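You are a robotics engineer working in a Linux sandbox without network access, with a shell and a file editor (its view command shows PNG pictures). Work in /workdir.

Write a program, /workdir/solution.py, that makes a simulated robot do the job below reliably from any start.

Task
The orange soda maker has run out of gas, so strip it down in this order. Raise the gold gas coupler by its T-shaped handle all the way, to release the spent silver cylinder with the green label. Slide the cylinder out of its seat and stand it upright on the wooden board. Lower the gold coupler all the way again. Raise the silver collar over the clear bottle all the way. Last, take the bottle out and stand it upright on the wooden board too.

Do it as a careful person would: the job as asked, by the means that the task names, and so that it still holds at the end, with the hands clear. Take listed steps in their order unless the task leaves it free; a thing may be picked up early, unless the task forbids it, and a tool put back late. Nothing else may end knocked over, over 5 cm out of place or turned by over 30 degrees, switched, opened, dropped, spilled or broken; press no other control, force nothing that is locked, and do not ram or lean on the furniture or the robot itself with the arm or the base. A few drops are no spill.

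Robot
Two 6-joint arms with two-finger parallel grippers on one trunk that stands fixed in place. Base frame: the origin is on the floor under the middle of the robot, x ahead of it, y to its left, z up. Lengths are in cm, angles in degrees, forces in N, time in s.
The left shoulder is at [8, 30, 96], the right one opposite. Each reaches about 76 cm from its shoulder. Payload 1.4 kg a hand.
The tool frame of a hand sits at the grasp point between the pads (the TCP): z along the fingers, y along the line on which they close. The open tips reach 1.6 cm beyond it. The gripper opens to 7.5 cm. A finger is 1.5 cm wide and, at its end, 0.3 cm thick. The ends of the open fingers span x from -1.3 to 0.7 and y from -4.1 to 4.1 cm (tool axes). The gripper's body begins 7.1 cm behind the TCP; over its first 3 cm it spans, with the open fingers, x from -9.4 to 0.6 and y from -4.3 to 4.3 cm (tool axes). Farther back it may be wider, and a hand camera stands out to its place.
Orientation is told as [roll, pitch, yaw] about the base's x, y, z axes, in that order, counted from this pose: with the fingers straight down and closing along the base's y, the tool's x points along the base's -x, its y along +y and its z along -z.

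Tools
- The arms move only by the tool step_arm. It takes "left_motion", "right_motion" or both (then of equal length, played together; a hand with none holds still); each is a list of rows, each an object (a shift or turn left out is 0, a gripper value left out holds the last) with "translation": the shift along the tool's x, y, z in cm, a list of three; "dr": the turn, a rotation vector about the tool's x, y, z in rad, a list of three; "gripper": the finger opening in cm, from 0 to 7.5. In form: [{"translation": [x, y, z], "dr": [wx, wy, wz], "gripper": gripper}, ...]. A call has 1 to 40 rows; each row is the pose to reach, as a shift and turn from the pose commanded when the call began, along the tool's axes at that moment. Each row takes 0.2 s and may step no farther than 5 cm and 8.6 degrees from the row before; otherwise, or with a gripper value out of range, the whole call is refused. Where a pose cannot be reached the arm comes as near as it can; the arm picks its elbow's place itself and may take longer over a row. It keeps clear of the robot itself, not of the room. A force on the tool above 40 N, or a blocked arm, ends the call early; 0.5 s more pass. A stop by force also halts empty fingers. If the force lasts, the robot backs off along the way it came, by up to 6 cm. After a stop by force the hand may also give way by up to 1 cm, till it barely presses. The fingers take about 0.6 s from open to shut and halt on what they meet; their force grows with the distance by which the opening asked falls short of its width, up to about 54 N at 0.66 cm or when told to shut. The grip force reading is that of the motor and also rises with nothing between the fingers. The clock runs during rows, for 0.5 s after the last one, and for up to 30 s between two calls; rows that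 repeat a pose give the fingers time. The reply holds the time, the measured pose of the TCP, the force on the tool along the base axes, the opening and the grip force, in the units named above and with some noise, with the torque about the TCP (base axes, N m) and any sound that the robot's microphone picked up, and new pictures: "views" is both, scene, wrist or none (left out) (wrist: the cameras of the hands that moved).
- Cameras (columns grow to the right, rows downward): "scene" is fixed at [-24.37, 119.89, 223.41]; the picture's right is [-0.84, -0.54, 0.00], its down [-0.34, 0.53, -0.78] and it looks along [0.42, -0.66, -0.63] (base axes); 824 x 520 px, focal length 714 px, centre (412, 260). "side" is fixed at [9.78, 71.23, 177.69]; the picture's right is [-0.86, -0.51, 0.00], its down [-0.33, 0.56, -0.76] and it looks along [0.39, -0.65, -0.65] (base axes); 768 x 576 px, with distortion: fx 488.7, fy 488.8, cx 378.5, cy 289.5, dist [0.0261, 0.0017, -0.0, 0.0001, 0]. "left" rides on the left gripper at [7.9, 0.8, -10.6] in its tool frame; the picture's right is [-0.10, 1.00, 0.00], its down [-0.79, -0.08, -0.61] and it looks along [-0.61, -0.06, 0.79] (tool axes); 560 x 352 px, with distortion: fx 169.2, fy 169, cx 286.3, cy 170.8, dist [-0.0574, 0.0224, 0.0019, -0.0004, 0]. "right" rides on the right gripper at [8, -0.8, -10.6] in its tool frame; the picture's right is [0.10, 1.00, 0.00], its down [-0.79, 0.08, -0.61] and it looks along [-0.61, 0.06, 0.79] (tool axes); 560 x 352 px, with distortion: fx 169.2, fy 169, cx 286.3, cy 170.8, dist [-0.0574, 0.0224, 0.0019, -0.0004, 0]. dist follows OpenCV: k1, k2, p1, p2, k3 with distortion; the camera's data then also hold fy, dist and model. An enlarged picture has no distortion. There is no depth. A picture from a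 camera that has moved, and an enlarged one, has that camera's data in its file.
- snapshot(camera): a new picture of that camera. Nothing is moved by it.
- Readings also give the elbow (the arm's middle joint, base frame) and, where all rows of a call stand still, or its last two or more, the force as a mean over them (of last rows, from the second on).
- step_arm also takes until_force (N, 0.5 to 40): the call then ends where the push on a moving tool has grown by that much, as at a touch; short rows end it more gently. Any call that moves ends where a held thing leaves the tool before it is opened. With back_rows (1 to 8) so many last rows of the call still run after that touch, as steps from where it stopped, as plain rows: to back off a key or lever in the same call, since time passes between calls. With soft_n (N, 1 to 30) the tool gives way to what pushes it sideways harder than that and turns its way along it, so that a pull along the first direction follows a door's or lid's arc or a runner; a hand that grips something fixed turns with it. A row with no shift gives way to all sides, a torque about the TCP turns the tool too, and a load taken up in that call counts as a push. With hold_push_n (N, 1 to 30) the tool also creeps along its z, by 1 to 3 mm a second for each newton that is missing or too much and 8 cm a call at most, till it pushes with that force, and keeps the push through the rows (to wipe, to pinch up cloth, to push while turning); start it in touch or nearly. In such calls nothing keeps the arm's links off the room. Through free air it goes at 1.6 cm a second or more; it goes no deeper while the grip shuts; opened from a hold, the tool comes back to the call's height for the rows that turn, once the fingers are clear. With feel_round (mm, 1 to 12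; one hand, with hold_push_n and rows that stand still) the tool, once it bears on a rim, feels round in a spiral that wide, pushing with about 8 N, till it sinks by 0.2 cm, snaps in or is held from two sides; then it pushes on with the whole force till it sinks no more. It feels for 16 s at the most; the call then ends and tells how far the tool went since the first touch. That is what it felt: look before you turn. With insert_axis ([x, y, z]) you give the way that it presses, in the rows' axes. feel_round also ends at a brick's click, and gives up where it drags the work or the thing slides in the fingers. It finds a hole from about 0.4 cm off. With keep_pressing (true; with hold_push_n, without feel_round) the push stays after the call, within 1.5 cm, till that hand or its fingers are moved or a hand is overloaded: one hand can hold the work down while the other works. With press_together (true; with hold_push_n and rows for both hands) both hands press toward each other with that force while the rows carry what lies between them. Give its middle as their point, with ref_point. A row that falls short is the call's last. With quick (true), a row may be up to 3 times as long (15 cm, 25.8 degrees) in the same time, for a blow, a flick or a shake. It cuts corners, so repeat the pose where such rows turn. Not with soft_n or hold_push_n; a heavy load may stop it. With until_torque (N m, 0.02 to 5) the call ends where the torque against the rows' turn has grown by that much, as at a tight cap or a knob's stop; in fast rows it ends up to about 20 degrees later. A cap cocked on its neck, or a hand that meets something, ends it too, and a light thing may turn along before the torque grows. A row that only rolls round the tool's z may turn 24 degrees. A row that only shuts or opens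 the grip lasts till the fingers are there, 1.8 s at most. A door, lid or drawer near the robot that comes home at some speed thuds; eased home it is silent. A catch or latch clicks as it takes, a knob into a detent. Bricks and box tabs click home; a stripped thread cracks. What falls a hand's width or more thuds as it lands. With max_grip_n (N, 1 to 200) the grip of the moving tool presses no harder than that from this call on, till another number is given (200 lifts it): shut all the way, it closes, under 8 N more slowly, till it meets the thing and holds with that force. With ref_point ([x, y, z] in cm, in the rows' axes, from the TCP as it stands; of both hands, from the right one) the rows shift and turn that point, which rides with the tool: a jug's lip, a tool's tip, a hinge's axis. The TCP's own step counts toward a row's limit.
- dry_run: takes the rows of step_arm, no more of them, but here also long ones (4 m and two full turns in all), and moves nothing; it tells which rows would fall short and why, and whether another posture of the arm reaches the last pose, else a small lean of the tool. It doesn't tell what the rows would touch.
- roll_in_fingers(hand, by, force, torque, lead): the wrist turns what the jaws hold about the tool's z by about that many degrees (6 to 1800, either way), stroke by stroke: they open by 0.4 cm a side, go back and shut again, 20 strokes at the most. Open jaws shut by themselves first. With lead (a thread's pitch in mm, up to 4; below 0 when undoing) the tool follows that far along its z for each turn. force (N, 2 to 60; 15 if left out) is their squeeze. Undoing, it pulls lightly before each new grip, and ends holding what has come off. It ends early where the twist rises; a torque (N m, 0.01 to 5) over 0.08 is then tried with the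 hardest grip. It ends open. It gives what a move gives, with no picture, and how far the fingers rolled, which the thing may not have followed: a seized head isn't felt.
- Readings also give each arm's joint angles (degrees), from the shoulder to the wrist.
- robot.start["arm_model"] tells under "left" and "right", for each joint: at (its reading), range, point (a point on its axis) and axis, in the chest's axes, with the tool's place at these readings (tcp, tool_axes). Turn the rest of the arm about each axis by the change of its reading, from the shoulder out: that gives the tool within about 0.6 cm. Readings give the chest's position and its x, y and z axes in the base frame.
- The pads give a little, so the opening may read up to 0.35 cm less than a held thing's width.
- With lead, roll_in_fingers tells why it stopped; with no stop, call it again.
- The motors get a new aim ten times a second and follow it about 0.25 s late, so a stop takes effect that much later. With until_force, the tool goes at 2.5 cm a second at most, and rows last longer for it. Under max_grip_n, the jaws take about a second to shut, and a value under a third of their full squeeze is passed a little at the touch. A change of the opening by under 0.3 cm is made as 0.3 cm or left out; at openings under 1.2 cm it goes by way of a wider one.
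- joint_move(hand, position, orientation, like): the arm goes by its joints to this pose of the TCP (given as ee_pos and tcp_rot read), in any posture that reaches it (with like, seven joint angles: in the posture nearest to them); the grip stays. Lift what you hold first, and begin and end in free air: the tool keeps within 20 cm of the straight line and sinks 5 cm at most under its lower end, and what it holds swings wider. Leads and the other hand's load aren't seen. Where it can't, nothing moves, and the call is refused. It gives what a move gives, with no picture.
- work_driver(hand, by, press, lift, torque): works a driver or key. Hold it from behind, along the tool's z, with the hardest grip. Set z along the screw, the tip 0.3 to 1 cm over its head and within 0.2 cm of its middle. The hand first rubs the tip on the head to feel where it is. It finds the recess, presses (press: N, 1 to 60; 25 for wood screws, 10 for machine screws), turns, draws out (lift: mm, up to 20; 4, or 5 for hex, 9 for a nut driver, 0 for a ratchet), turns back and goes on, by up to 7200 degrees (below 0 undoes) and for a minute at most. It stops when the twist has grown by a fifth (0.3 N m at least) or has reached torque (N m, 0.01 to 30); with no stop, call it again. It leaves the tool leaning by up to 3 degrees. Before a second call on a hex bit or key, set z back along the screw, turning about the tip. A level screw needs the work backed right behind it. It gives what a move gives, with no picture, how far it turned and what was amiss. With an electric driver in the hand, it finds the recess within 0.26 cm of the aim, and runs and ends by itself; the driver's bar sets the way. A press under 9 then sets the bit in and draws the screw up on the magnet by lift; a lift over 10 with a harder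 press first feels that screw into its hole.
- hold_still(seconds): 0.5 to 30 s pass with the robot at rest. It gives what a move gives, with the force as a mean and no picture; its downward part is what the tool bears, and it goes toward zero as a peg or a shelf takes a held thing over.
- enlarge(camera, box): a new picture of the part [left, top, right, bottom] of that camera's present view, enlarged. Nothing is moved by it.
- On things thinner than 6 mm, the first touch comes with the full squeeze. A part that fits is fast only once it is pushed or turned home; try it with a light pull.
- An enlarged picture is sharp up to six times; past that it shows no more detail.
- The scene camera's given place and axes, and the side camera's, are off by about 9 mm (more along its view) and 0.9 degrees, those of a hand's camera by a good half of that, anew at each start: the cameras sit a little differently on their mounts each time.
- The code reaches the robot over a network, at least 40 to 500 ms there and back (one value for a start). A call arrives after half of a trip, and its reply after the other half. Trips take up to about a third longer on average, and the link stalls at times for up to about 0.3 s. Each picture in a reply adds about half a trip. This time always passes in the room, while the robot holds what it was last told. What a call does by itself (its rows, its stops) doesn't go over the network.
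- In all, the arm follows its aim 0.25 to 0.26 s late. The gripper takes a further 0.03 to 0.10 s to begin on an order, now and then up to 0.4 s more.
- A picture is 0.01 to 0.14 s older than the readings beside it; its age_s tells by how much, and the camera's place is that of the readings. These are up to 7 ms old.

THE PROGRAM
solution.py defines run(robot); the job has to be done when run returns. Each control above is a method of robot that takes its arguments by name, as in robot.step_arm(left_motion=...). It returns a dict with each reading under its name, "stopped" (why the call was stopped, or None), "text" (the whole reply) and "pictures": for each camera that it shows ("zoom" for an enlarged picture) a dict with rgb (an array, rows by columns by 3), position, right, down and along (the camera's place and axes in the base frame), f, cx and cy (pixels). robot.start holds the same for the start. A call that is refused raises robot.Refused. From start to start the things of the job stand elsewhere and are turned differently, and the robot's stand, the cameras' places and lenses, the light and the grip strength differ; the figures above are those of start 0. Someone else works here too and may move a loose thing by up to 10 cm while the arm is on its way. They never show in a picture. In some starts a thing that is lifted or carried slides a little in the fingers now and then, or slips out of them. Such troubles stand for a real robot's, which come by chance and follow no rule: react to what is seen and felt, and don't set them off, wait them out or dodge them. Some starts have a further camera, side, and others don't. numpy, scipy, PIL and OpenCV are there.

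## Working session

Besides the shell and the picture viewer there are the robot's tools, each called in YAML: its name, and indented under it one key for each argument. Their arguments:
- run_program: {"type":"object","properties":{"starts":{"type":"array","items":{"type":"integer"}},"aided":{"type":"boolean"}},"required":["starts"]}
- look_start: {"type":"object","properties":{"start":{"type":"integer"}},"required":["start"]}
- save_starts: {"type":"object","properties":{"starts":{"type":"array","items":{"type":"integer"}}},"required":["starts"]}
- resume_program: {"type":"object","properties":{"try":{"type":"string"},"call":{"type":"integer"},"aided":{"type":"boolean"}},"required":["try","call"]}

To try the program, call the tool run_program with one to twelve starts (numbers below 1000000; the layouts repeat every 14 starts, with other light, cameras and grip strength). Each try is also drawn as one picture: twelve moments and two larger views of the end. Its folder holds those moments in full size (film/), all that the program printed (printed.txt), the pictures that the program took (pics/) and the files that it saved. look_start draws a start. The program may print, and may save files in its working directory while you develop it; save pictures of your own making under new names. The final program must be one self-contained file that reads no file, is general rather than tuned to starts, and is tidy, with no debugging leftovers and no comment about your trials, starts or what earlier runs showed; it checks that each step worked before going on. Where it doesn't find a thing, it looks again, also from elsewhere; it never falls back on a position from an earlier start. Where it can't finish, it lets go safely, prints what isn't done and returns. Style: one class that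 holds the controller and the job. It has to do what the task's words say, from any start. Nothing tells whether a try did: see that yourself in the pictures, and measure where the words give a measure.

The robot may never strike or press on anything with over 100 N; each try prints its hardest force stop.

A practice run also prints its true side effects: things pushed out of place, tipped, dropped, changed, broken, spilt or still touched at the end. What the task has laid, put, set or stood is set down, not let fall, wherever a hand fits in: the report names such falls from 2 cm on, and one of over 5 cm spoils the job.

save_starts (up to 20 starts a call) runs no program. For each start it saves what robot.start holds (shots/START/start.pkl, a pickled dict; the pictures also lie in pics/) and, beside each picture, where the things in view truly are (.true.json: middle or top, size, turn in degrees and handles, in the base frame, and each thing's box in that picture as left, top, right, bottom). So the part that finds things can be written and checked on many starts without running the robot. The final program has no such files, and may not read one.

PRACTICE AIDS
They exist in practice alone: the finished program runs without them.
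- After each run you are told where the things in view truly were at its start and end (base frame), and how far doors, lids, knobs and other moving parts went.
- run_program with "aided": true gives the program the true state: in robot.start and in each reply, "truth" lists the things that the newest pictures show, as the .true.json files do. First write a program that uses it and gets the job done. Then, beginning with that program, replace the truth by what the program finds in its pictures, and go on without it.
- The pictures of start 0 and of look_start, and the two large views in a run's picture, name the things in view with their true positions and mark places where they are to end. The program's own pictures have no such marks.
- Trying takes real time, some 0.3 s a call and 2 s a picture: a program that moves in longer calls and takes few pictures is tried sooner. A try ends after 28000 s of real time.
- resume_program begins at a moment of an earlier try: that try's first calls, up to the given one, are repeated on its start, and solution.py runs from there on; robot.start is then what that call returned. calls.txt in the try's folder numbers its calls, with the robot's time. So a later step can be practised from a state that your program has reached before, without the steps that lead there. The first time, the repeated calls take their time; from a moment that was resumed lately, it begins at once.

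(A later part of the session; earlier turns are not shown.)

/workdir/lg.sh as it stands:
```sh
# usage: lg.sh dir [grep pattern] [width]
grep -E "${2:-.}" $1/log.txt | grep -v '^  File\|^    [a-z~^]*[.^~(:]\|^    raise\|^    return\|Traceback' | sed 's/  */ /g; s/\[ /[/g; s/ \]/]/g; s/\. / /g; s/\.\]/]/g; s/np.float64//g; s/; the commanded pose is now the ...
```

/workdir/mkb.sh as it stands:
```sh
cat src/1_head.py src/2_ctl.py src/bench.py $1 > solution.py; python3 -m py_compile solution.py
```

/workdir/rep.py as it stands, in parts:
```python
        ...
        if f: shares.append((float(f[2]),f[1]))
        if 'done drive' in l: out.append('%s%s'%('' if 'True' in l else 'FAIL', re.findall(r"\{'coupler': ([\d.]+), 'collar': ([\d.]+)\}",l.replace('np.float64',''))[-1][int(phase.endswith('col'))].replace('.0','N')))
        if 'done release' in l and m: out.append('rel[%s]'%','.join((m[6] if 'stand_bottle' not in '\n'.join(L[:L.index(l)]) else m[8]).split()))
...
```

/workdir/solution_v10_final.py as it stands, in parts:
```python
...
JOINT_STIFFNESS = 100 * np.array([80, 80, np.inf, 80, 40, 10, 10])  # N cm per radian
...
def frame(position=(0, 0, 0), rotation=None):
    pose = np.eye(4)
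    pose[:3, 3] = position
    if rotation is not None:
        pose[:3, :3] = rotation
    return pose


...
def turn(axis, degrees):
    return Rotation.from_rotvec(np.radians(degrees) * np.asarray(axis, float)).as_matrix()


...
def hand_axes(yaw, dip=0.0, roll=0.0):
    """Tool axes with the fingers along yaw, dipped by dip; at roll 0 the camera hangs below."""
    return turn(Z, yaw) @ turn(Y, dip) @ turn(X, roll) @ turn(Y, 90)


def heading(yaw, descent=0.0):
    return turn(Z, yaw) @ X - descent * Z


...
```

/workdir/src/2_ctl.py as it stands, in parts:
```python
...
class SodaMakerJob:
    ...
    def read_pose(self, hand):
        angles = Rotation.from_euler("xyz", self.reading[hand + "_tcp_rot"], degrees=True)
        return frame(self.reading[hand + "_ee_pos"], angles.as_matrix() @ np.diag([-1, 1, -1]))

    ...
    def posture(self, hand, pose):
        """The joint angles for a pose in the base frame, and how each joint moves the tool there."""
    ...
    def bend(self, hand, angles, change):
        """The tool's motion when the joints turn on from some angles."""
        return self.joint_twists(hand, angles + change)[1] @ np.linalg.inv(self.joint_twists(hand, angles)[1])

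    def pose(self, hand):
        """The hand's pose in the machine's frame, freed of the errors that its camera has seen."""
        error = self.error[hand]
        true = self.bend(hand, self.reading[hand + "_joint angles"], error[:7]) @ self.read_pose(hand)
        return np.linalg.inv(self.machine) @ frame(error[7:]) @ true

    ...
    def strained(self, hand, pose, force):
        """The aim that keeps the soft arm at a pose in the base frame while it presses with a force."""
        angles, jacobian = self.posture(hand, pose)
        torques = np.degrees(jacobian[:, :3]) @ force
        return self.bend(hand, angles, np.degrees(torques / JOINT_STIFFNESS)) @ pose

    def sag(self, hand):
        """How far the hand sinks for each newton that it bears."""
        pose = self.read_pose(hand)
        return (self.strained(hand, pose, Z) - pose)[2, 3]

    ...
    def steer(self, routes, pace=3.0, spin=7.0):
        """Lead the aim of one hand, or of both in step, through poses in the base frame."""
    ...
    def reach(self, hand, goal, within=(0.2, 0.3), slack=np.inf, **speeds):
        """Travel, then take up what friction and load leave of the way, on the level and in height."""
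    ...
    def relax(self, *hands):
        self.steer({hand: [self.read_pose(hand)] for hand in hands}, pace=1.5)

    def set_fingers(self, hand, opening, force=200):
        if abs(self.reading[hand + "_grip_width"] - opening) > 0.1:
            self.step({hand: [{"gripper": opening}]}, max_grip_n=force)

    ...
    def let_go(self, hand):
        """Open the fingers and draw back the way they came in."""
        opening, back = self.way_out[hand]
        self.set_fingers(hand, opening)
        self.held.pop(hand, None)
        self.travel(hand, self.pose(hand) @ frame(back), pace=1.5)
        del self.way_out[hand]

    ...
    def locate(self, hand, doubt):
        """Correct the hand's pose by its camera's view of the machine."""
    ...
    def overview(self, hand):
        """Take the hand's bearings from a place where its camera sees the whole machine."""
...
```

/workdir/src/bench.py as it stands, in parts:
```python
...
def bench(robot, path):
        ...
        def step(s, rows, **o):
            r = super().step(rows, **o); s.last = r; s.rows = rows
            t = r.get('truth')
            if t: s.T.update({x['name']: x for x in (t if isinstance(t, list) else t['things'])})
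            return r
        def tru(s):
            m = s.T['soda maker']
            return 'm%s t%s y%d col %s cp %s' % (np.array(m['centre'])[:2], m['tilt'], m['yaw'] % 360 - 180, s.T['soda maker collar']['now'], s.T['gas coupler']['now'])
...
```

```bash
cd /workdir && awk '/>> move_slider collar/{f=1} f' runs/061_start2010/log.txt | grep -v '^   fit\|^   target\|^   board\|^   thing' | sed 's/  */ /g; s/\[ /[/g; s/ \]/]/g; s/\. / /g; s/\.\]/]/g; s/np.float64//g; s/; the commanded pose is now the measured one//; s/cyl\[.*//' | cut -c1-210 | awk '/>> drive/{f=1} /done drive/{print; f=0} f' | head -120
```

```text
>> drive left collar 4.5 right @146
147 286s l n12 [0.3 13.3 25.4] [-51 1 90] lag [0.1 1.1 2.8] F[5 -3 0] w1.19 | m[64.3 -14.1]t0 y-9 cp -0.0 col 4.46 
147 286s r n12 [-3.1 -2 12.4] [0 -1 0] lag [-0.4 -1.2 -3.6] F[-5 1 4] w5.28 | m[64.3 -14.1]t0 y-9 cp -0.0 col 4.46 
148 289s l n11 [0.3 13.2 25.4] [-51 1 90] lag [0.1 1.1 2.9] F[3 -3 0] w1.19 | m[64.4 -14.1]t0 y-9 cp -0.0 col 4.45 
148 289s r n11 [-3.1 -2 12.4] [0 -1 0] lag [-0.5 -1.1 -3.6] F[-4 0 2] w5.28 | m[64.4 -14.1]t0 y-9 cp -0.0 col 4.45 
149 292s l n11 [0.4 13.3 25.4] [-51 1 90] lag [0.1 1.1 3] F[-3 0 -3] w1.19 | m[64.4 -14.1]t0 y-9 cp -0.0 col 4.45 
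149 292s r n11 [-3.1 -2 12.4] [0 -2 -1] lag [-0.5 -1.2 -3.6] F[-4 0 0] w5.28 | m[64.4 -14.1]t0 y-9 cp -0.0 col 4.45 
150 295s l n11 [0.4 13.4 25.4] [-51 1 90] lag [0 1 2.9] F[7 -3 0] w1.19 | m[64.4 -14]t0 y-9 cp -0.0 col 4.44 
150 295s r n11 [-3 -1.9 12.5] [0 -2 -1] lag [-0.5 -1.2 -3.7] F[-5 -1 0] w5.28 | m[64.4 -14]t0 y-9 cp -0.0 col 4.44 
151 299s l n19 [0.4 13.5 25.4] [-51 1 90] lag [0 0.9 2.9] F[10 -5 -1] w1.19 | m[64.5 -14]t0 y-9 cp -0.0 col 4.43 
151 299s r n19 [-3 -1.9 12.4] [0 -2 -1] lag [-0.6 -1.3 -3.6] F[0 3 1] w5.28 | m[64.5 -14]t0 y-9 cp -0.0 col 4.43 
152 304s l n19 [0.4 13.6 25.4] [-51 1 90] lag [-0 0.8 2.9] F[7 -4 1] w1.16 | m[64.6 -13.8]t0 y-9 cp -0.0 col 4.41 
152 304s r n19 [-2.9 -1.7 12.4] [0 -2 -1] lag [-0.7 -1.4 -3.6] F[-3 2 1] w5.28 | m[64.6 -13.8]t0 y-9 cp -0.0 col 4.41 
153 307s l n19 [-0.4 14.1 26] [-50 4 89] lag [0.7 0.2 2.4] F[-12 3 -11] w1.29 !! stopped in row 10 (left hand): the arm was blocked | m[64.2 -13.3]t1 y-7 cp -0.0 col 3.97 
153 307s r n19 [-3.3 -1.4 12.5] [2 -6 -1] lag [-0.4 -1.8 -3.7] F[-8 -1 2] w5.31 !! stopped in row 10 (left hand): the arm was blocked | m[64.2 -13.3]t1 y-7 cp -0.0 col 3.97 
154 309s l n20 [-1 14.6 26.6] [-50 4 90] lag [1.2 -0.4 2.3] F[-17 6 -11] w1.32 !! stopped in row 10 (left hand): the arm was blocked | m[64.1 -12.7]t1 y-6 cp -0.0 col 3.46 
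154 309s r n20 [-3.4 -0.8 12.5] [3 -6 0] lag [-0.4 -2.4 -3.7] F[-4 1 4] w5.31 !! stopped in row 10 (left hand): the arm was blocked | m[64.1 -12.7]t1 y-6 cp -0.0 col 3.46 
155 312s l n20 [-1.3 14.7 26.8] [-50 5 90] lag [1.4 -0.6 2.7] F[-14 5 -10] w1.29 !! stopped in row 10 (left hand): the arm was blocked | m[64 -12.6]t1 y-5 cp -0.0 col 3.42 
155 312s r n20 [-3.5 -0.7 12.5] [4 -6 0] lag [-0.3 -2.5 -3.7] F[-9 -1 4] w5.31 !! stopped in row 10 (left hand): the arm was blocked | m[64 -12.6]t1 y-5 cp -0.0 col 3.42 
156 315s l n20 [-0.6 14.8 26.8] [-51 5 89] lag [0.7 -0.5 2.9] F[-5 0 -4] w1.25 !! stopped in row 9 (left hand): the arm was blocked | m[64.6 -12.6]t2 y-6 cp -0.0 col 3.41 
156 315s r n20 [-3.1 -0.5 12.8] [4 -6 0] lag [-0.8 -2.7 -3.9] F[-1 0 3] w5.31 !! stopped in row 9 (left hand): the arm was blocked | m[64.6 -12.6]t2 y-6 cp -0.0 col 3.41 
157 317s l n27 [-0.8 14.8 26.9] [-51 4 90] lag [0.9 -0.6 2.8] F[-10 2 -7] w1.25 !! stopped in row 10 (left hand): the arm was blocked | m[64.5 -12.5]t1 y-5 cp -0.0 col 3.4 
157 317s r n27 [-3.1 -0.5 12.6] [4 -6 0] lag [-0.8 -2.6 -3.8] F[-2 0 2] w5.31 !! stopped in row 10 (left hand): the arm was blocked | m[64.5 -12.5]t1 y-5 cp -0.0 col 3.4 
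158 320s l n27 [-1.2 14.8 26.9] [-50 4 90] lag [1.3 -0.7 3] F[-11 3 -10] w1.29 !! stopped in row 10 (left hand): the arm was blocked | m[64.4 -12.4]t1 y-5 cp -0.0 col 3.4 
158 320s r n27 [-3.2 -0.5 12.5] [5 -5 0] lag [-0.7 -2.7 -3.7] F[-4 0 2] w5.28 !! stopped in row 10 (left hand): the arm was blocked | m[64.4 -12.4]t1 y-5 cp -0.0 col 3.4 
159 322s l n27 [-1.4 14.8 27.1] [-50 5 90] lag [1.5 -0.7 2.7] F[-14 4 -10] w1.29 !! stopped in row 10 (left hand): the arm was blocked | m[64.3 -12.3]t2 y-4 cp -0.0 col 3.39 
159 322s r n27 [-3.2 -0.4 12.7] [5 -6 1] lag [-0.6 -2.8 -3.8] F[-6 -1 4] w5.28 !! stopped in row 10 (left hand): the arm was blocked | m[64.3 -12.3]t2 y-4 cp -0.0 col 3.39 
160 325s l n28 [-1.3 15 27.2] [-50 6 90] lag [1.3 -0.8 2.8] F[-20 6 -11] w1.29 !! stopped in row 12 (left hand): the arm was blocked | m[64.4 -12.2]t2 y-4 cp -0.0 col 3.38 
160 325s r n28 [-3.2 -0.2 12.8] [5 -6 1] lag [-0.7 -3 -4] F[-5 0 3] w5.31 !! stopped in row 12 (left hand): the arm was blocked | m[64.4 -12.2]t2 y-4 cp -0.0 col 3.38 
161 328s l n28 [-0.9 14.6 27.3] [-51 5 90] lag [1 -0.4 2.9] F[-10 4 -6] w1.25 !! stopped in row 11 (left hand): the arm was blocked | m[64.6 -12.6]t2 y-5 cp -0.0 col 3.37 
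161 328s r n28 [-3 -0.5 12.8] [4 -6 1] lag [-0.9 -2.7 -4] F[-4 0 4] w5.31 !! stopped in row 11 (left hand): the arm was blocked | m[64.6 -12.6]t2 y-5 cp -0.0 col 3.37 
162 331s l n28 [-1.1 14.7 27.1] [-51 5 90] lag [1.2 -0.5 3.1] F[-15 4 -9] w1.25 !! stopped in row 11 (left hand): the arm was blocked | m[64.5 -12.6]t2 y-5 cp -0.0 col 3.37 
162 331s r n28 [-3.1 -0.6 12.7] [5 -6 1] lag [-0.8 -2.6 -3.8] F[-2 0 3] w5.31 !! stopped in row 11 (left hand): the arm was blocked | m[64.5 -12.6]t2 y-5 cp -0.0 col 3.37 
163 334s l n28 [-0.9 14.7 27.1] [-51 4 90] lag [1 -0.5 3] F[-8 2 -6] w1.25 !! stopped in row 11 (left hand): the arm was blocked | m[64.6 -12.7]t1 y-5 cp -0.0 col 3.36 
163 334s r n28 [-2.9 -0.6 12.6] [4 -6 0] lag [-0.9 -2.5 -3.8] F[-2 -1 1] w5.28 !! stopped in row 11 (left hand): the arm was blocked | m[64.6 -12.7]t1 y-5 cp -0.0 col 3.36 
164 336s l n27 [-1.2 14.7 27.1] [-51 4 90] lag [1.3 -0.6 2.9] F[-10 2 -8] w1.25 !! stopped in row 10 (left hand): the arm was blocked | m[64.5 -12.6]t1 y-4 cp -0.0 col 3.35 
164 336s r n27 [-3 -0.6 12.6] [5 -6 0] lag [-0.8 -2.6 -3.7] F[-4 0 2] w5.28 !! stopped in row 10 (left hand): the arm was blocked | m[64.5 -12.6]t1 y-4 cp -0.0 col 3.35 
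165 339s l n28 [-1.2 14.8 27.2] [-50 5 90] lag [1.3 -0.6 2.8] F[-16 4 -10] w1.29 !! stopped in row 11 (left hand): the arm was blocked | m[64.5 -12.5]t2 y-4 cp -0.0 col 3.34 
165 339s r n28 [-3.1 -0.4 12.7] [5 -6 1] lag [-0.8 -2.7 -3.9] F[-6 -1 4] w5.31 !! stopped in row 11 (left hand): the arm was blocked | m[64.5 -12.5]t2 y-4 cp -0.0 col 3.34 
166 342s l n28 [-1.6 14.9 27.2] [-50 5 90] lag [1.6 -0.8 3] F[-14 4 -10] w1.29 !! stopped in row 11 (left hand): the arm was blocked | m[64.3 -12.3]t2 y-4 cp -0.0 col 3.34 
166 342s r n28 [-3.2 -0.3 12.6] [5 -6 1] lag [-0.7 -2.8 -3.8] F[-7 -2 3] w5.31 !! stopped in row 11 (left hand): the arm was blocked | m[64.3 -12.3]t2 y-4 cp -0.0 col 3.34 
167 345s l n28 [-1 14.8 27.4] [-51 5 90] lag [1.1 -0.6 2.7] F[-8 1 -5] w1.25 !! stopped in row 11 (left hand): the arm was blocked | m[64.7 -12.5]t2 y-5 cp -0.0 col 3.33 
167 345s r n28 [-2.9 -0.4 12.7] [4 -6 1] lag [-0.9 -2.7 -3.9] F[-4 0 2] w5.31 !! stopped in row 11 (left hand): the arm was blocked | m[64.7 -12.5]t2 y-5 cp -0.0 col 3.33 
168 348s l n28 [-1.3 14.8 27.3] [-51 5 90] lag [1.4 -0.6 3] F[-18 5 -10] w1.29 !! stopped in row 11 (left hand): the force on the tool passed its limit at 40 N (the readings are from after the stop) | m[64.5 -1
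168 348s r n28 [-3 -0.5 12.6] [5 -6 1] lag [-0.8 -2.7 -3.8] F[-3 0 3] w5.31 !! stopped in row 11 (left hand): the force on the tool passed its limit at 40 N (the readings are from after the stop) | m[64.5 -12.5
169 351s l n28 [-1.5 14.9 27.1] [-50 5 90] lag [1.6 -0.8 3.1] F[-18 6 -11] w1.29 !! stopped in row 11 (left hand): the arm was blocked | m[64.4 -12.4]t1 y-4 cp -0.0 col 3.31 
169 351s r n28 [-3.1 -0.4 12.5] [5 -6 0] lag [-0.7 -2.7 -3.7] F[-7 0 3] w5.31 !! stopped in row 11 (left hand): the arm was blocked | m[64.4 -12.4]t1 y-4 cp -0.0 col 3.31 
170 353s l n28 [-1.3 14.7 27.1] [-50 4 90] lag [1.4 -0.6 2.9] F[-24 8 -15] w1.29 !! stopped in row 11 (left hand): the arm was blocked | m[64.4 -12.7]t1 y-5 cp -0.0 col 3.31 
170 353s r n28 [-3.1 -0.7 12.5] [4 -6 1] lag [-0.7 -2.5 -3.7] F[-7 -1 3] w5.31 !! stopped in row 11 (left hand): the arm was blocked | m[64.4 -12.7]t1 y-5 cp -0.0 col 3.31 
171 354s l n1 [-0.7 14.2 27.3] [-52 4 90] lag [-0.5 0.6 -0.1] F[2 -1 0] w1.22 | m[64.8 -13]t2 y-6 cp -0.0 col 3.31 
171 354s r n1 [-2.8 -0.9 12.7] [3 -6 1] lag [-0.3 0.2 -0.2] F[-1 0 0] w5.28 | m[64.8 -13]t2 y-6 cp -0.0 col 3.31 
172 355s l n1 [-0.6 14.2 27.3] [-52 4 90] lag [-0.6 0.7 0.3] F[-12 5 -7] w1.22 | m[64.8 -13]t2 y-6 cp -0.0 col 3.31 
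 done drive False {'coupler': 0.0, 'collar': (2.0)} {'coupler': 21.0, 'collar': 27.0} | m[64.8 -13]t2 y-6 cp -0.0 col 3.31 
>> drive left collar 4.5 right @209
210 424s l n20 [-0.7 14.4 26.6] [-50 4 89] lag [0.7 -0.2 2.5] F[-19 6 -11] w1.29 !! stopped in row 10 (left hand): the arm was blocked | m[64.6 -11.7]t1 y-3 cp -0.0 col 3.16 
210 424s r n20 [-3.3 -1.1 12.6] [3 -6 -1] lag [-0.3 -2.2 -3.7] F[-4 0 3] w5.31 !! stopped in row 10 (left hand): the arm was blocked | m[64.6 -11.7]t1 y-3 cp -0.0 col 3.16 
211 427s l n20 [-1.5 14.8 27.6] [-50 4 89] lag [1.5 -0.6 2] F[-21 8 -13] w1.32 !! stopped in row 10 (left hand): the arm was blocked | m[64.1 -11.3]t1 y-2 cp -0.0 col 2.24 
211 427s r n20 [-3.7 -0.7 12.5] [4 -6 0] lag [0.1 -2.6 -3.7] F[-11 -3 5] w5.31 !! stopped in row 10 (left hand): the arm was blocked | m[64.1 -11.3]t1 y-2 cp -0.0 col 2.24 
212 430s l n20 [-0.3 14.7 28.1] [-51 4 90] lag [0.2 -0.4 2.5] F[-5 1 -3] w1.25 !! stopped in row 9 (left hand): the arm was blocked | m[65.1 -11.3]t2 y-3 cp -0.0 col 2.23 
212 430s r n20 [-2.9 -0.4 12.8] [3 -6 1] lag [-0.7 -2.8 -4] F[-3 1 2] w5.31 !! stopped in row 9 (left hand): the arm was blocked | m[65.1 -11.3]t2 y-3 cp -0.0 col 2.23 
213 432s l n27 [-1.1 14.8 27.8] [-50 4 90] lag [1 -0.5 3.2] F[-14 4 -9] w1.29 !! stopped in row 9 (left hand): the arm was blocked | m[64.6 -11.2]t1 y-2 cp -0.0 col 2.23 
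213 432s r n27 [-3.3 -0.5 12.6] [4 -6 0] lag [-0.4 -2.8 -3.8] F[-5 1 4] w5.31 !! stopped in row 9 (left hand): the arm was blocked | m[64.6 -11.2]t1 y-2 cp -0.0 col 2.23 
214 435s l n28 [-1.4 14.9 28] [-50 5 90] lag [1.3 -0.7 2.8] F[-15 4 -12] w1.29 !! stopped in row 11 (left hand): the arm was blocked | m[64.5 -11]t1 y-2 cp -0.0 col 2.22 
214 435s r n28 [-3.4 -0.3 12.7] [4 -6 1] lag [-0.3 -2.9 -3.8] F[-9 -1 4] w5.31 !! stopped in row 11 (left hand): the arm was blocked | m[64.5 -11]t1 y-2 cp -0.0 col 2.22 
215 438s l n28 [-1.2 14.8 28.3] [-50 5 90] lag [1.1 -0.6 2.6] F[-11 2 -9] w1.29 !! stopped in row 11 (left hand): the arm was blocked | m[64.7 -11]t2 y-2 cp -0.0 col 2.21 
215 438s r n28 [-3.2 -0.2 12.8] [4 -6 1] lag [-0.5 -3 -4] F[-6 0 3] w5.31 !! stopped in row 11 (left hand): the arm was blocked | m[64.7 -11]t2 y-2 cp -0.0 col 2.21 
216 441s l n28 [-1.7 14.9 28.2] [-50 5 90] lag [1.6 -0.8 3.1] F[-17 6 -13] w1.29 !! stopped in row 11 (left hand): the arm was blocked | m[64.4 -10.9]t2 y-1 cp -0.0 col 2.2 
216 441s r n28 [-3.4 -0.2 12.7] [5 -6 1] lag [-0.2 -3.1 -3.9] F[-11 -2 5] w5.31 !! stopped in row 11 (left hand): the arm was blocked | m[64.4 -10.9]t2 y-1 cp -0.0 col 2.2 
217 444s l n28 [-1.4 14.8 28.9] [-50 5 90] lag [1.3 -0.6 2.3] F[-12 3 -10] w1.29 !! stopped in row 11 (left hand): the arm was blocked | m[64.6 -10.9]t2 y-1 cp -0.0 col 1.68 
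217 444s r n28 [-3.3 -0.1 12.8] [5 -7 1] lag [-0.4 -3.1 -4] F[-6 0 3] w5.31 !! stopped in row 11 (left hand): the arm was blocked | m[64.6 -10.9]t2 y-1 cp -0.0 col 1.68 
218 446s l n28 [-1.7 14.9 28.8] [-50 5 90] lag [1.5 -0.7 3] F[-20 6 -14] w1.29 !! stopped in row 11 (left hand): the arm was blocked | m[64.4 -10.9]t2 y-1 cp -0.0 col 1.67 
218 446s r n28 [-3.5 -0.2 12.8] [5 -6 1] lag [-0.2 -3.1 -3.9] F[-9 -2 3] w5.31 !! stopped in row 11 (left hand): the arm was blocked | m[64.4 -10.9]t2 y-1 cp -0.0 col 1.67 
219 449s l n28 [-1 14.6 28.9] [-51 5 90] lag [0.8 -0.4 2.8] F[-7 1 -7] w1.25 !! stopped in row 11 (left hand): the arm was blocked | m[64.9 -11.2]t2 y-2 cp -0.0 col 1.67 
219 449s r n28 [-3 -0.3 12.9] [4 -6 2] lag [-0.7 -2.9 -4] F[-6 -1 3] w5.28 !! stopped in row 11 (left hand): the arm was blocked | m[64.9 -11.2]t2 y-2 cp -0.0 col 1.67 
220 452s l n28 [-1.1 14.8 28.8] [-51 5 90] lag [0.9 -0.6 3] F[-7 2 -6] w1.25 !! stopped in row 11 (left hand): the arm was blocked | m[64.9 -11]t2 y-2 cp -0.0 col 1.66 
220 452s r n28 [-3 -0.2 12.9] [4 -6 1] lag [-0.6 -3 -4] F[-2 0 2] w5.31 !! stopped in row 11 (left hand): the arm was blocked | m[64.9 -11]t2 y-2 cp -0.0 col 1.66 
221 455s l n28 [-1.9 14.9 28.7] [-50 5 90] lag [1.8 -0.8 3.1] F[-23 8 -14] w1.29 !! stopped in row 11 (left hand): the arm was blocked | m[64.2 -10.9]t2 y-1 cp -0.0 col 1.65 
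221 455s r n28 [-3.5 -0.2 12.7] [5 -6 1] lag [-0.1 -3 -3.9] F[-10 -2 4] w5.31 !! stopped in row 11 (left hand): the arm was blocked | m[64.2 -10.9]t2 y-1 cp -0.0 col 1.65 
222 458s l n28 [-0.8 14.6 28.7] [-52 5 90] lag [0.7 -0.4 2.9] F[-17 6 -11] w1.29 !! stopped in row 11 (left hand): the arm was blocked | m[64.9 -11.3]t2 y-2 cp -0.0 col 1.64 
222 458s r n28 [-2.9 -0.4 12.8] [4 -7 1] lag [-0.7 -2.8 -4] F[-9 -1 3] w5.31 !! stopped in row 11 (left hand): the arm was blocked | m[64.9 -11.3]t2 y-2 cp -0.0 col 1.64 
223 461s l n28 [-1.7 14.9 28.6] [-50 4 90] lag [1.5 -0.7 3.1] F[-17 6 -13] w1.29 !! stopped in row 11 (left hand): the arm was blocked | m[64.5 -11]t1 y-1 cp -0.0 col 1.64 
223 461s r n28 [-3.3 -0.3 12.6] [5 -6 1] lag [-0.3 -3 -3.8] F[-10 -2 3] w5.31 !! stopped in row 11 (left hand): the arm was blocked | m[64.5 -11]t1 y-1 cp -0.0 col 1.64 
224 464s l n28 [-1.4 14.9 28.8] [-50 5 90] lag [1.3 -0.7 2.7] F[-22 8 -14] w1.29 !! stopped in row 11 (left hand): the arm was blocked | m[64.6 -11]t2 y-1 cp -0.0 col 1.63 
224 464s r n28 [-3.2 -0.2 12.8] [5 -6 1] lag [-0.5 -3 -3.9] F[-10 -2 3] w5.31 !! stopped in row 11 (left hand): the arm was blocked | m[64.6 -11]t2 y-1 cp -0.0 col 1.63 
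225 466s l n28 [-0.8 14.3 29] [-52 5 90] lag [0.7 -0.1 2.7] F[-6 1 -5] w1.25 !! stopped in row 11 (left hand): the arm was blocked | m[65.1 -11.4]t3 y-2 cp -0.0 col 1.62 
225 466s r n28 [-2.8 -0.5 12.9] [4 -7 2] lag [-0.8 -2.7 -4.1] F[-3 -1 2] w5.31 !! stopped in row 11 (left hand): the arm was blocked | m[65.1 -11.4]t3 y-2 cp -0.0 col 1.62 
226 469s l n28 [-1.4 14.6 28.8] [-51 4 90] lag [1.3 -0.4 3.2] F[-12 3 -9] w1.29 !! stopped in row 11 (left hand): the arm was blocked | m[64.7 -11.2]t2 y-2 cp -0.0 col 1.62 
226 469s r n28 [-3.1 -0.4 12.7] [4 -6 1] lag [-0.5 -2.8 -3.9] F[-6 -2 3] w5.31 !! stopped in row 11 (left hand): the arm was blocked | m[64.7 -11.2]t2 y-2 cp -0.0 col 1.62 
227 472s l n28 [-1.4 14.8 28.7] [-51 4 90] lag [1.3 -0.6 3] F[-10 3 -10] w1.25 !! stopped in row 11 (left hand): the arm was blocked | m[64.8 -11]t2 y-2 cp -0.0 col 1.61 
227 472s r n28 [-3.1 -0.3 12.7] [4 -6 1] lag [-0.6 -2.9 -3.8] F[-6 -2 2] w5.28 !! stopped in row 11 (left hand): the arm was blocked | m[64.8 -11]t2 y-2 cp -0.0 col 1.61 
228 475s l n28 [-1.8 14.8 29.1] [-50 5 90] lag [1.6 -0.7 2.5] F[-12 3 -10] w1.29 !! stopped in row 11 (left hand): the arm was blocked | m[64.5 -10.9]t2 y-1 cp -0.0 col 1.33 
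228 475s r n28 [-3.3 -0.2 12.7] [5 -6 1] lag [-0.4 -3.1 -3.8] F[-9 -1 3] w5.31 !! stopped in row 11 (left hand): the arm was blocked | m[64.5 -10.9]t2 y-1 cp -0.0 col 1.33 
229 478s l n28 [-2.2 15.1 29.2] [-50 5 90] lag [2 -0.9 2.8] F[-18 7 -14] w1.32 !! stopped in row 11 (left hand): the arm was blocked | m[64.2 -10.7]t2 y0 cp -0.0 col 1.14 
229 478s r n28 [-3.6 -0 12.7] [5 -6 1] lag [-0.1 -3.3 -3.8] F[-12 -3 2] w5.28 !! stopped in row 11 (left hand): the arm was blocked | m[64.2 -10.7]t2 y0 cp -0.0 col 1.14 
230 481s l n28 [-1.3 14.8 29.6] [-51 5 90] lag [1.1 -0.6 2.5] F[-8 2 -7] w1.29 !! stopped in row 11 (left hand): the arm was blocked | m[64.9 -10.9]t3 y-2 cp -0.0 col 1.03 
230 481s r n28 [-3 -0 12.9] [4 -6 2] lag [-0.7 -3.2 -4] F[-6 0 4] w5.31 !! stopped in row 11 (left hand): the arm was blocked | m[64.9 -10.9]t3 y-2 cp -0.0 col 1.03 
231 484s l n28 [-2 14.8 29.5] [-51 5 90] lag [1.8 -0.7 3.1] F[-17 6 -13] w1.29 !! stopped in row 11 (left hand): the arm was blocked | m[64.4 -10.9]t2 y-1 cp -0.0 col 1.03 
231 484s r n28 [-3.4 -0.1 12.7] [5 -7 2] lag [-0.3 -3.2 -3.9] F[-11 -2 3] w5.31 !! stopped in row 11 (left hand): the arm was blocked | m[64.4 -10.9]t2 y-1 cp -0.0 col 1.03 
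232 487s l n28 [-1.6 14.9 29.6] [-51 5 90] lag [1.4 -0.6 2.8] F[-9 2 -8] w1.29 !! stopped in row 11 (left hand): the arm was blocked | m[64.9 -10.8]t2 y-1 cp -0.0 col 1.02 
232 487s r n28 [-3 0 12.8] [5 -6 2] lag [-0.7 -3.3 -3.9] F[-6 0 4] w5.28 !! stopped in row 11 (left hand): the arm was blocked | m[64.9 -10.8]t2 y-1 cp -0.0 col 1.02 
233 490s l n28 [-1.7 14.8 29.5] [-51 5 90] lag [1.5 -0.6 3] F[-8 2 -7] w1.29 !! stopped in row 11 (left hand): the arm was blocked | m[64.7 -11]t2 y-1 cp -0.0 col 1.01 
233 490s r n28 [-3.2 -0.2 12.7] [5 -6 1] lag [-0.5 -3.1 -3.9] F[-7 0 3] w5.31 !! stopped in row 11 (left hand): the arm was blocked | m[64.7 -11]t2 y-1 cp -0.0 col 1.01 
234 490s l n1 [-1.6 14.5 29.4] [-51 5 90] lag [-0.1 0.2 0.1] F[2 0 -1] w1.29 | m[64.8 -11]t2 y-1 cp -0.0 col 1.01 
234 490s r n1 [-3.1 -0.2 12.8] [5 -6 1] lag [-0.1 -0 -0.1] F[-4 -2 -1] w5.28 | m[64.8 -11]t2 y-1 cp -0.0 col 1.01 
235 491s l n1 [-1.5 14.5 29.4] [-51 5 90] lag [-0.1 0.2 0.5] F[-6 3 -6] w1.29 | m[64.8 -11]t2 y-1 cp -0.0 col 1.0 
 done drive True {'coupler': 0.0, 'collar': (4.21)} {'coupler': 21.0, 'collar': 36.0} | m[64.8 -11]t2 y-1 cp -0.0 col 1.0 
>> drive left collar 4.5 right @271
272 562s l n27 [-0.5 14.4 28.8] [-50 4 89] lag [0.7 -0.1 2.6] F[-6 2 -6] w1.25 !! stopped in row 10 (left hand): the arm was blocked | m[64.4 -10]t1 y0 cp -0.0 col 0.98 
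272 562s r n27 [-3.6 -1.2 12.5] [3 -7 -1] lag [0 -2 -3.8] F[-1 1 1] w5.28 !! stopped in row 10 (left hand): the arm was blocked | m[64.4 -10]t1 y0 cp -0.0 col 0.98 
273 564s l n27 [-1.4 14.7 29.1] [-49 3 90] lag [1.5 -0.4 2.7] F[-11 3 -12] w1.25 !! stopped in row 10 (left hand): the arm was blocked | m[63.8 -9.7]t0 y1 cp -0.0 col 0.64 
273 564s r n27 [-4 -1 12.3] [4 -6 0] lag [0.4 -2.2 -3.6] F[-16 -5 3] w5.31 !! stopped in row 10 (left hand): the arm was blocked | m[63.8 -9.7]t0 y1 cp -0.0 col 0.64 
274 567s l n27 [-1 15.1 29.8] [-49 5 90] lag [1.1 -0.8 2.2] F[-22 9 -13] w1.35 !! stopped in row 11 (left hand): the arm was blocked | m[64.1 -9.4]t1 y1 cp -0.0 col -0.0 
274 567s r n27 [-3.8 -0.6 12.4] [4 -6 0] lag [0.2 -2.6 -3.7] F[-10 -1 4] w5.31 !! stopped in row 11 (left hand): the arm was blocked | m[64.1 -9.4]t1 y1 cp -0.0 col -0.0 
275 570s l n27 [-0.5 14.6 30.2] [-50 6 90] lag [0.5 -0.3 2.5] F[-6 0 -6] w1.35 !! stopped in row 11 (left hand): the arm was blocked | m[64.5 -9.7]t1 y0 cp -0.0 col -0.0 
275 570s r n27 [-3.5 -0.7 12.6] [3 -7 1] lag [-0.1 -2.5 -3.9] F[-5 0 4] w5.31 !! stopped in row 11 (left hand): the arm was blocked | m[64.5 -9.7]t1 y0 cp -0.0 col -0.0 
276 573s l n28 [-1 14.9 29.9] [-50 5 90] lag [1 -0.6 3.2] F[-9 2 -10] w1.32 !! stopped in row 11 (left hand): the arm was blocked | m[64.2 -9.5]t1 y1 cp -0.0 col -0.0 
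276 573s r n28 [-3.7 -0.6 12.4] [4 -6 0] lag [0.1 -2.6 -3.7] F[-8 -2 3] w5.28 !! stopped in row 11 (left hand): the arm was blocked | m[64.2 -9.5]t1 y1 cp -0.0 col -0.0 
277 575s l n27 [-1.7 15.4 29.8] [-49 5 90] lag [1.8 -1.1 3] F[-17 6 -14] w1.35 !! stopped in row 10 (left hand): the arm was blocked | m[63.8 -9.1]t0 y2 cp -0.0 col 0.01 
277 575s r n27 [-4 -0.4 12.2] [5 -6 0] lag [0.4 -2.8 -3.6] F[-12 -3 4] w5.31 !! stopped in row 10 (left hand): the arm was blocked | m[63.8 -9.1]t0 y2 cp -0.0 col 0.01 
278 578s l n28 [-0.9 15 30.2] [-50 6 90] lag [0.9 -0.7 2.6] F[-13 6 -11] w1.35 !! stopped in row 11 (left hand): the arm was blocked | m[64.4 -9.3]t1 y1 cp -0.0 col -0.0 
```

```bash
cd /workdir && cat > e1.py <<'EOF'
def show(J, tag):
    r = J.reading; P = J.pose('left')
    ypr = Rotation.from_matrix(P[:3, :3] @ turn(Y, 90).T).as_euler('ZYX', degrees=True)
    cmd, jac = J.posture('left', J.aim['left'])
    act, jac = J.posture('left', J.read_pose('left'))
    tau = np.radians(cmd - act) * np.where(np.isinf(JOINT_STIFFNESS), 0, JOINT_STIFFNESS) / 100
    W = -np.r_[r['left_ft_force'], 100 * np.array(r['left_ft_torque'])]
    print(tag, (J.last['stopped'] or '')[-20:], 'P', P[:3, 3], ypr, 'F', np.array(r['left_ft_force']), 'tau cmd', tau[[0, 1, 3, 4, 5, 6]], 'read', (np.degrees(jac) @ W / 100)[[0, 1, 3, 4, 5, 6]], 'w%.2f' % r['left_grip_width'], J.tru())
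def run(robot):
    J, args = bench(robot, '/workdir/runs/061_start2010/state146.pkl')
    base = {h: J.read_pose(h) for h in J.SIDE}
    lever = J.pose('left')[:3, 3] - [-2.5, -2.5, 0]; pull = J.machine[:3, :3] @ (lever / lever[2])
    print('angles', J.reading['left_joint angles'], 'pull', pull, 'sag', J.sag('left'), J.sag('right'))
    def aims(F, extra):
        angles, jac = J.posture('left', base['left'])
        tau = np.degrees(jac[:, :3]) @ (F * pull); tau[4] += np.sign(tau[4]) * extra * 100
        return {'left': [J.bend('left', angles, np.degrees(tau / JOINT_STIFFNESS)) @ base['left']], 'right': [J.strained('right', base['right'], -F * pull - 2 * Z)]}
    for F, extra in [(10, 0), (10, 2), (10, 0), (16, 0), (20, 0), (20, 1), (20, 2), (20, 3), (20, 4), (20, 0), (22, 0), (22, 1), (22, 2), (22, 3), (23, 2), (24, 0), (3, 0)]:
        try: J.steer(aims(F, extra), pace=3)
        except Setback as e: pass
        show(J, 'F%d x%d' % (F, extra))
EOF
sh mkb.sh e1.py
```

```text
(no output)
```

resume_program:
  try: "061_start2010"
  call: 146
  aided: true

```text
start 2010: the program ran to its end; ended at 327 s after 17 calls; force stops 0; side effects: soda maker is still touched; soda collar is still touched; picture: runs/066_start2010/film.png
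truly, at the start (base frame, cm): gas coupler middle [60.7, -22.5, 121.3], slid to -0.0 (shut 0.0, open 5.2); gas cylinder middle [63.0, -22.5, 106.2], turned 180.0 degrees; wooden board middle [60.6, 20.7, 92.1], turned -90.0 degrees; soda maker collar middle [63.0, -6.6, 116.6], slid to 4.5 (shut 0.0, open 4.5); soda bottle middle [63.0, -7.8, 103.8], turned 180.0 degrees; milk jug middle [65.3, 47.1, 96.0], turned -80.0 degrees; dish cloth middle [58.2, -58.2, 91.1], its own corners [[48.8, -48.4, 91.1], [48.3, -67.1, 91.1], [67.1, -67.7, 91.1], [67.6, -49.1, 91.1]], 100% lying open; cutlery drawer middle [70.7, 18.0, 77.1], slid to 0.0 (shut 0.0, open 41.0); soda maker middle [63.0, -14.0, 109.5], turned 180.0 degrees; candle drawer middle [70.4, -47.0, 76.9], slid to 0.0 (shut 0.0, open 41.0); ice drawer middle [73.0, -48.0, 95.5], slid to 0.0 (shut 0.0, open 14.0); ice button middle [67.5, -42.0, 113.0], slid to -0.0 (shut 0.0, open 0.2); wrapping drawer middle [70.7, 18.0, 61.2], slid to 0.0 (shut 0.0, open 41.0)
truly, at the end (base frame, cm): gas coupler middle [61.8, -21.3, 121.5], slid to -0.0 (shut 0.0, open 5.2); gas cylinder middle [66.1, 23.5, 106.8], turned -169.0 degrees; wooden board middle [60.6, 20.7, 92.1], turned -90.0 degrees; soda maker collar middle [66.1, -5.7, 117.0], slid to 4.35 (shut 0.0, open 4.5); soda bottle middle [65.6, -7.0, 104.0], turned 172.0 degrees; soda maker middle [64.9, -13.1, 109.7], turned 172.0 degrees; fizz button middle [66.1, -8.2, 128.4], slid to -0.0 (shut 0.0, open 0.2); old filter cartridge middle [83.0, -13.0, 116.9], turned -90.0 degrees; water filter middle [83.5, -13.0, 106.0], turned -90.0 degrees; ice button middle [67.5, -42.0, 113.0], slid to -0.0 (shut 0.0, open 0.2); new filter cartridge middle [89.0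, -0.5, 96.7], turned -90.0 degrees; water jug middle [90.6, 6.2, 98.5], turned -70.0 degrees; ice drawer middle [73.0, -48.0, 95.5], slid to 0.0 (shut 0.0, open 14.0); ice maker middle [84.0, -48.0, 104.5], turned -90.0 degrees; cutlery drawer middle [70.7, 18.0, 77.1], slid to 0.0 (shut 0.0, open 41.0); candle drawer middle [70.4, -47.0, 76.9], slid to 0.0 (shut 0.0, open 41.0)
truly, parts that move: gas coupler slides from 0 (shut) to 52 (open) mm: -0 at the start, -0 to -0 on the way, -0 at the end; soda maker collar slides from 0 (shut) to 45 (open) mm: 45 at the start, 43.5 to 45 on the way, 43.5 at the end; cutlery drawer slides from 0 (shut) to 410 (open) mm: 0 at the start, 0 to 0 on the way, 0 at the end; candle drawer slides from 0 (shut) to 410 (open) mm: 0 at the start, 0 to 0 on the way, 0 at the end; ice drawer slides from 0 (shut) to 140 (open) mm: 0 at the start, 0 to 0 on the way, 0 at the end; ice button slides from 0 (shut) to 2 (open) mm: -0 at the start, -0 to -0 on the way, -0 at the end; wrapping drawer slides from 0 (shut) to 410 (open) mm: 0 at the start, 0 to 0 on the way, 0 at the end; fizz button slides from 0 (shut) to 2 (open) mm: -0 at the start, -0 to -0 on the way, -0 at the end
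  89.4] F [-8.1  2.6 -7.3] tau cmd [0. 0. 0. 0. 0. 0.] read [-0.8 -1.9 -2.3 -0.7  0.6 -0.2] w1.25 m[ 64.2 -13.5] t0 y-7 col 4.45 cp -0.0
F20 x1 now the measured one P [-0.6 13.9 25.5] [-49.9   3.8  89.5] F [-7.5  2.2 -5.9] tau cmd [0. 0. 0. 0. 0. 0.] read [-0.9 -1.1 -1.6 -0.3  0.7 -0.1] w1.25 m[ 64.1 -13.3] t1 y-7 col 4.44 cp -0.0
F20 x2 now the measured one P [-0.6 14.2 25.5] [-49.6   3.3  89.3] F [-9.1  2.2 -5.5] tau cmd [0. 0. 0. 0. 0. 0.] read [-1.3 -0.7 -1.5 -0.4  0.8 -0.1] w1.25 m[ 64.2 -13. ] t1 y-6 col 4.43 cp -0.0
F20 x3 now the measured one P [-0.7 14.2 25.6] [-50.    3.1  89.2] F [-8.4  3.2 -6.5] tau cmd [0. 0. 0. 0. 0. 0.] read [-0.6 -1.5 -2.1 -0.7  0.6 -0.1] w1.25 m[ 64.2 -13. ] t1 y-6 col 4.43 cp -0.0
F20 x4 now the measured one P [-0.8 14.4 25.5] [-49.8   2.9  89.1] F [-9.4  2.7 -6.3] tau cmd [0. 0. 0. 0. 0. 0.] read [-1.1 -1.2 -2.  -0.7  0.8 -0.1] w1.22 m[ 64.2 -12.9] t1 y-6 col 4.42 cp -0.0
F20 x0 now the measured one P [-0.8 14.3 25.5] [-50.2   3.5  89.2] F [-12.    1.8  -8.8] tau cmd [0. 0. 0. 0. 0. 0.] read [-2.2 -2.  -2.9 -1.   1.  -0.1] w1.25 m[ 64.1 -12.9] t0 y-6 col 4.42 cp -0.0
F22 x0 now the measured one P [-1.  14.6 25.6] [-49.8   4.   89.4] F [-10.4   1.7  -7.4] tau cmd [0. 0. 0. 0. 0. 0.] read [-1.8 -1.5 -2.3 -0.7  0.8 -0. ] w1.25 m[ 64.2 -12.7] t1 y-5 col 4.41 cp -0.0
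F22 x1 now the measured one P [-1.  14.5 25.7] [-50.1   4.1  89.4] F [-10.7   2.2  -7.7] tau cmd [0. 0. 0. 0. 0. 0.] read [-1.8 -1.6 -2.5 -0.9  1.1 -0. ] w1.25 m[ 64.1 -12.7] t1 y-5 col 4.4 cp -0.0
F22 x2 now the measured one P [-1.1 14.6 25.6] [-50.    3.7  89.3] F [-13.4   3.4  -8.1] tau cmd [0. 0. 0. 0. 0. 0.] read [-1.8 -1.3 -2.7 -1.   1.2  0. ] w1.25 m[ 64.1 -12.6] t1 y-5 col 4.39 cp -0.0
F22 x3 now the measured one P [-1.  14.7 25.7] [-50.    3.8  89.2] F [-13.7   3.5  -9.2] tau cmd [0. 0. 0. 0. 0. 0.] read [-1.8 -1.9 -3.1 -1.2  1.1 -0. ] w1.25 m[ 64.1 -12.6] t1 y-6 col 4.39 cp -0.0
F23 x2 now the measured one P [-1.2 14.8 25.6] [-49.7   3.8  89.2] F [-14.5   4.   -9.8] tau cmd [0. 0. 0. 0. 0. 0.] read [-1.7 -2.  -3.4 -1.3  1.1 -0. ] w1.25 m[ 64.1 -12.4] t1 y-5 col 4.38 cp -0.0
F24 x0 now the measured one P [-1.3 14.8 25.7] [-49.6   4.6  89.3] F [-13.7   3.4  -9. ] tau cmd [0. 0. 0. 0. 0. 0.] read [-1.9 -1.6 -2.9 -1.1  1.2 -0.1] w1.29 m[ 64.  -12.4] t1 y-5 col 4.36 cp -0.0
F3 x0  P [ 0.4 14.3 25.7] [-50.4   1.1  89. ] F [-2.9  1.4 -3.3] tau cmd [ 0.3 -1.5  0.9 -2.9  0.2 -0.1] read [-0.4 -1.3 -1.3 -0.5  0.6 -0.3] w1.16 m[ 64.9 -13.1] t2 y-8 col 4.35 cp -0.0
```

```bash
cd /workdir && sed 's/  */ /g; s/\[ /[/g; s/ \]/]/g' runs/066_start2010/printed.txt | head -9 | cut -c1-260; head -c 1500 runs/066_start2010/calls.txt | tail -c 600; tail -5 runs/066_start2010/calls.txt | cut -c1-300
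```

```text
angles [20.6, 45.0, 0.0, 53.8, -5.8, 47.3, -94.2] pull [0.2 0.6 1.] sag 0.9839302190115831 0.7438704315252664
F10 x0 now the measured one P [0.2 13.2 25.3] [-51.4 0.4 89.7] F [-2.1 0.5 0.2] tau cmd [0. 0. 0. 0. 0. 0.] read [-0. 0.9 0.5 0.4 -0.1 -0.] w1.16 m[64.3 -14.] t0 y-9 col 4.46 cp -0.0
F10 x2 now the measured one P [0.2 13.3 25.3] [-51.2 0.1 89.7] F [-2.7 1.8 -0.3] tau cmd [0. 0. 0. 0. 0. 0.] read [0.6 0.7 0.1 0.2 -0.1 -0.1] w1.16 m[64.3 -14.] t0 y-9 col 4.46 cp -0.0
F10 x0 now the measured one P [0.1 13.3 25.2] [-51. 0.6 89.7] F [-2.4 0.3 -0.4] tau cmd [0. 0. 0. 0. 0. 0.] read [-0.3 0.6 0.2 0.3 -0. -0.] w1.19 m[64.3 -14.] t0 y-9 col 4.46 cp -0.0
F16 x0 now the measured one P [-0.2 13.6 25.3] [-50.3 2.2 89.6] F [-6.8 1.1 -2.8] tau cmd [0. 0. 0. 0. 0. 0.] read [-1. 0.4 -0.4 0.2 0.4 -0.1] w1.22 m[64.2 -13.7] t0 y-8 col 4.45 cp -0.0
F20 x0 now the measured one P [-0.4 13.9 25.5] [-49.8 3.6 89.4] F [-8.1 2.6 -7.3] tau cmd [0. 0. 0. 0. 0. 0.] read [-0.8 -1.9 -2.3 -0.7 0.6 -0.2] w1.25 m[64.2 -13.5] t0 y-7 col 4.45 cp -0.0
F20 x1 now the measured one P [-0.6 13.9 25.5] [-49.9 3.8 89.5] F [-7.5 2.2 -5.9] tau cmd [0. 0. 0. 0. 0. 0.] read [-0.9 -1.1 -1.6 -0.3 0.7 -0.1] w1.25 m[64.1 -13.3] t1 y-7 col 4.44 cp -0.0
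F20 x2 now the measured one P [-0.6 14.2 25.5] [-49.6 3.3 89.3] F [-9.1 2.2 -5.5] tau cmd [0. 0. 0. 0. 0. 0.] read [-1.3 -0.7 -1.5 -0.4 0.8 -0.1] w1.25 m[64.2 -13.] t1 y-6 col 4.43 cp -0.0
F20 x3 now the measured one P [-0.7 14.2 25.6] [-50. 3.1 89.2] F [-8.4 3.2 -6.5] tau cmd [0. 0. 0. 0. 0. 0.] read [-0.6 -1.5 -2.1 -0.7 0.6 -0.1] w1.25 m[64.2 -13.] t1 y-6 col 4.43 cp -0.0
102.9 s enlarge
50 103.5 s enlarge
51 107.5 s step_arm
52 109.2 s step_arm
53 110.1 s step_arm
54 112.5 s step_arm
55 113.4 s step_arm
56 115.2 s step_arm
57 116.1 s step_arm
58 117.5 s step_arm
59 118.4 s step_arm
60 120.1 s step_arm
61 121.2 s step_arm
62 122.1 s step_arm
63 123.8 s step_arm
64 124.7 s step_arm
65 131.2 s step_arm
66 132.5 s step_arm
67 133.8 s step_arm
68 134.7 s step_arm
69 142.4 s step_arm
70 143.3 s step_arm
71 144.7 s step_arm
72 145.6 s step_arm
73 147.2 s step_arm
74 149.4 s step_arm
75 155.2 s step_arm
76 155.4 s enlarge
77 155.9 s enlarge
78 158.2 s step_arm
79 161.159 316.4 s step_arm
160 319.4 s step_arm
161 322.6 s step_arm
162 325.6 s step_arm
163 326.8 s step_arm
```

```bash
cd /workdir && ls runs/061_start2010/*.pkl | grep state; cat > e1.py <<'EOF'
def height(J): return 4.5 - J.T['soda maker collar']['now']
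def sweep(J, forces, sense, slant, tag, H=None):
    J.relax('left', 'right')
    base = {h: J.read_pose(h) for h in J.SIDE}; h0 = height(J); out = []
    lever = J.pose('left')[:3, 3] - [-2.5, -2.5, 0]; pull = J.machine[:3, :3] @ (lever / lever[2]) * [slant, slant, 1]
    for F in forces:
        s = [.17, .33, .5, .67, .83, 1, 1, 1, 1, .83, .67, .5, .33, .17, 0]
        f = [2 + a * (F - 2) for a in s]
        try: J.steer({'left': [J.strained('left', base['left'], sense * x * pull) for x in f], 'right': [J.strained('right', base['right'], (-x * pull if sense > 0 else 0 * pull) - 2 * Z) for x in f]}, pace=4.8, spin=8.4); why = 'ok'
        except Setback as e: why = str(e)[11:17]
        out.append('%d:%s %.2f t%s' % (F, why, height(J) - h0, J.T['soda maker']['tilt']))
        if abs(height(J) - h0) > 0.4: break
    print(tag, ' | '.join(out), J.tru())
    J.steer({'left': [frame((height(J) - h0) * Z) @ base['left']], 'right': [base['right']]})
def run(robot):
    J, args = bench(robot, '/workdir/runs/061_start2010/state209.pkl')
    print(J.tru())
    sweep(J, [14, 16, 18, 20, 22, 24, 26, 28, 30], -1, 0.3, 'down')
    J.relax('left', 'right')
    J.let_go('left')
    for pitch in (35,):
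        J.overview('left')
        h = height(J)
        tip = np.array([-0.2, 12.2, 24.77 + h])
        axes = hand_axes(-45, -pitch, 90)
        goal = frame(tip - 1.4 * axes[:, 2], axes)
        J.set_fingers('left', 7.5)
        J.reach('left', frame(-10 * heading(-40) - 1.5 * Z) @ goal, within=(0.7, 0.9))
        try: J.locate('left', 1.0)
        except Setback as e: print(e)
        J.set_fingers('left', 0)
        J.reach('left', frame(-4 * heading(-40) - 1.5 * Z) @ goal)
        J.reach('left', frame(-1.5 * Z) @ goal, pace=1.0)
        J.steer({'left': [frame(4 * Z) @ J.aim['left']]}, pace=1.0)
        print('touch', (J.pose('left') @ frame(1.4 * Z))[:3, 3], tip, J.reading['left_joint angles'], 'sag', J.sag('left'))
        J.step({'left': [{}]}, views='both')
        sweep(J, [14, 16, 18, 20, 22, 24, 26, 28, 30], 1, 1.0, 'up%d' % pitch)
        sweep(J, [18, 20, 22, 24, 26, 28, 30], 1, 1.0, 'up%d' % pitch)
EOF
sh mkb.sh e1.py
```

```text
runs/061_start2010/state028.pkl
runs/061_start2010/state110.pkl
runs/061_start2010/state146.pkl
runs/061_start2010/state209.pkl
runs/061_start2010/state271.pkl
```

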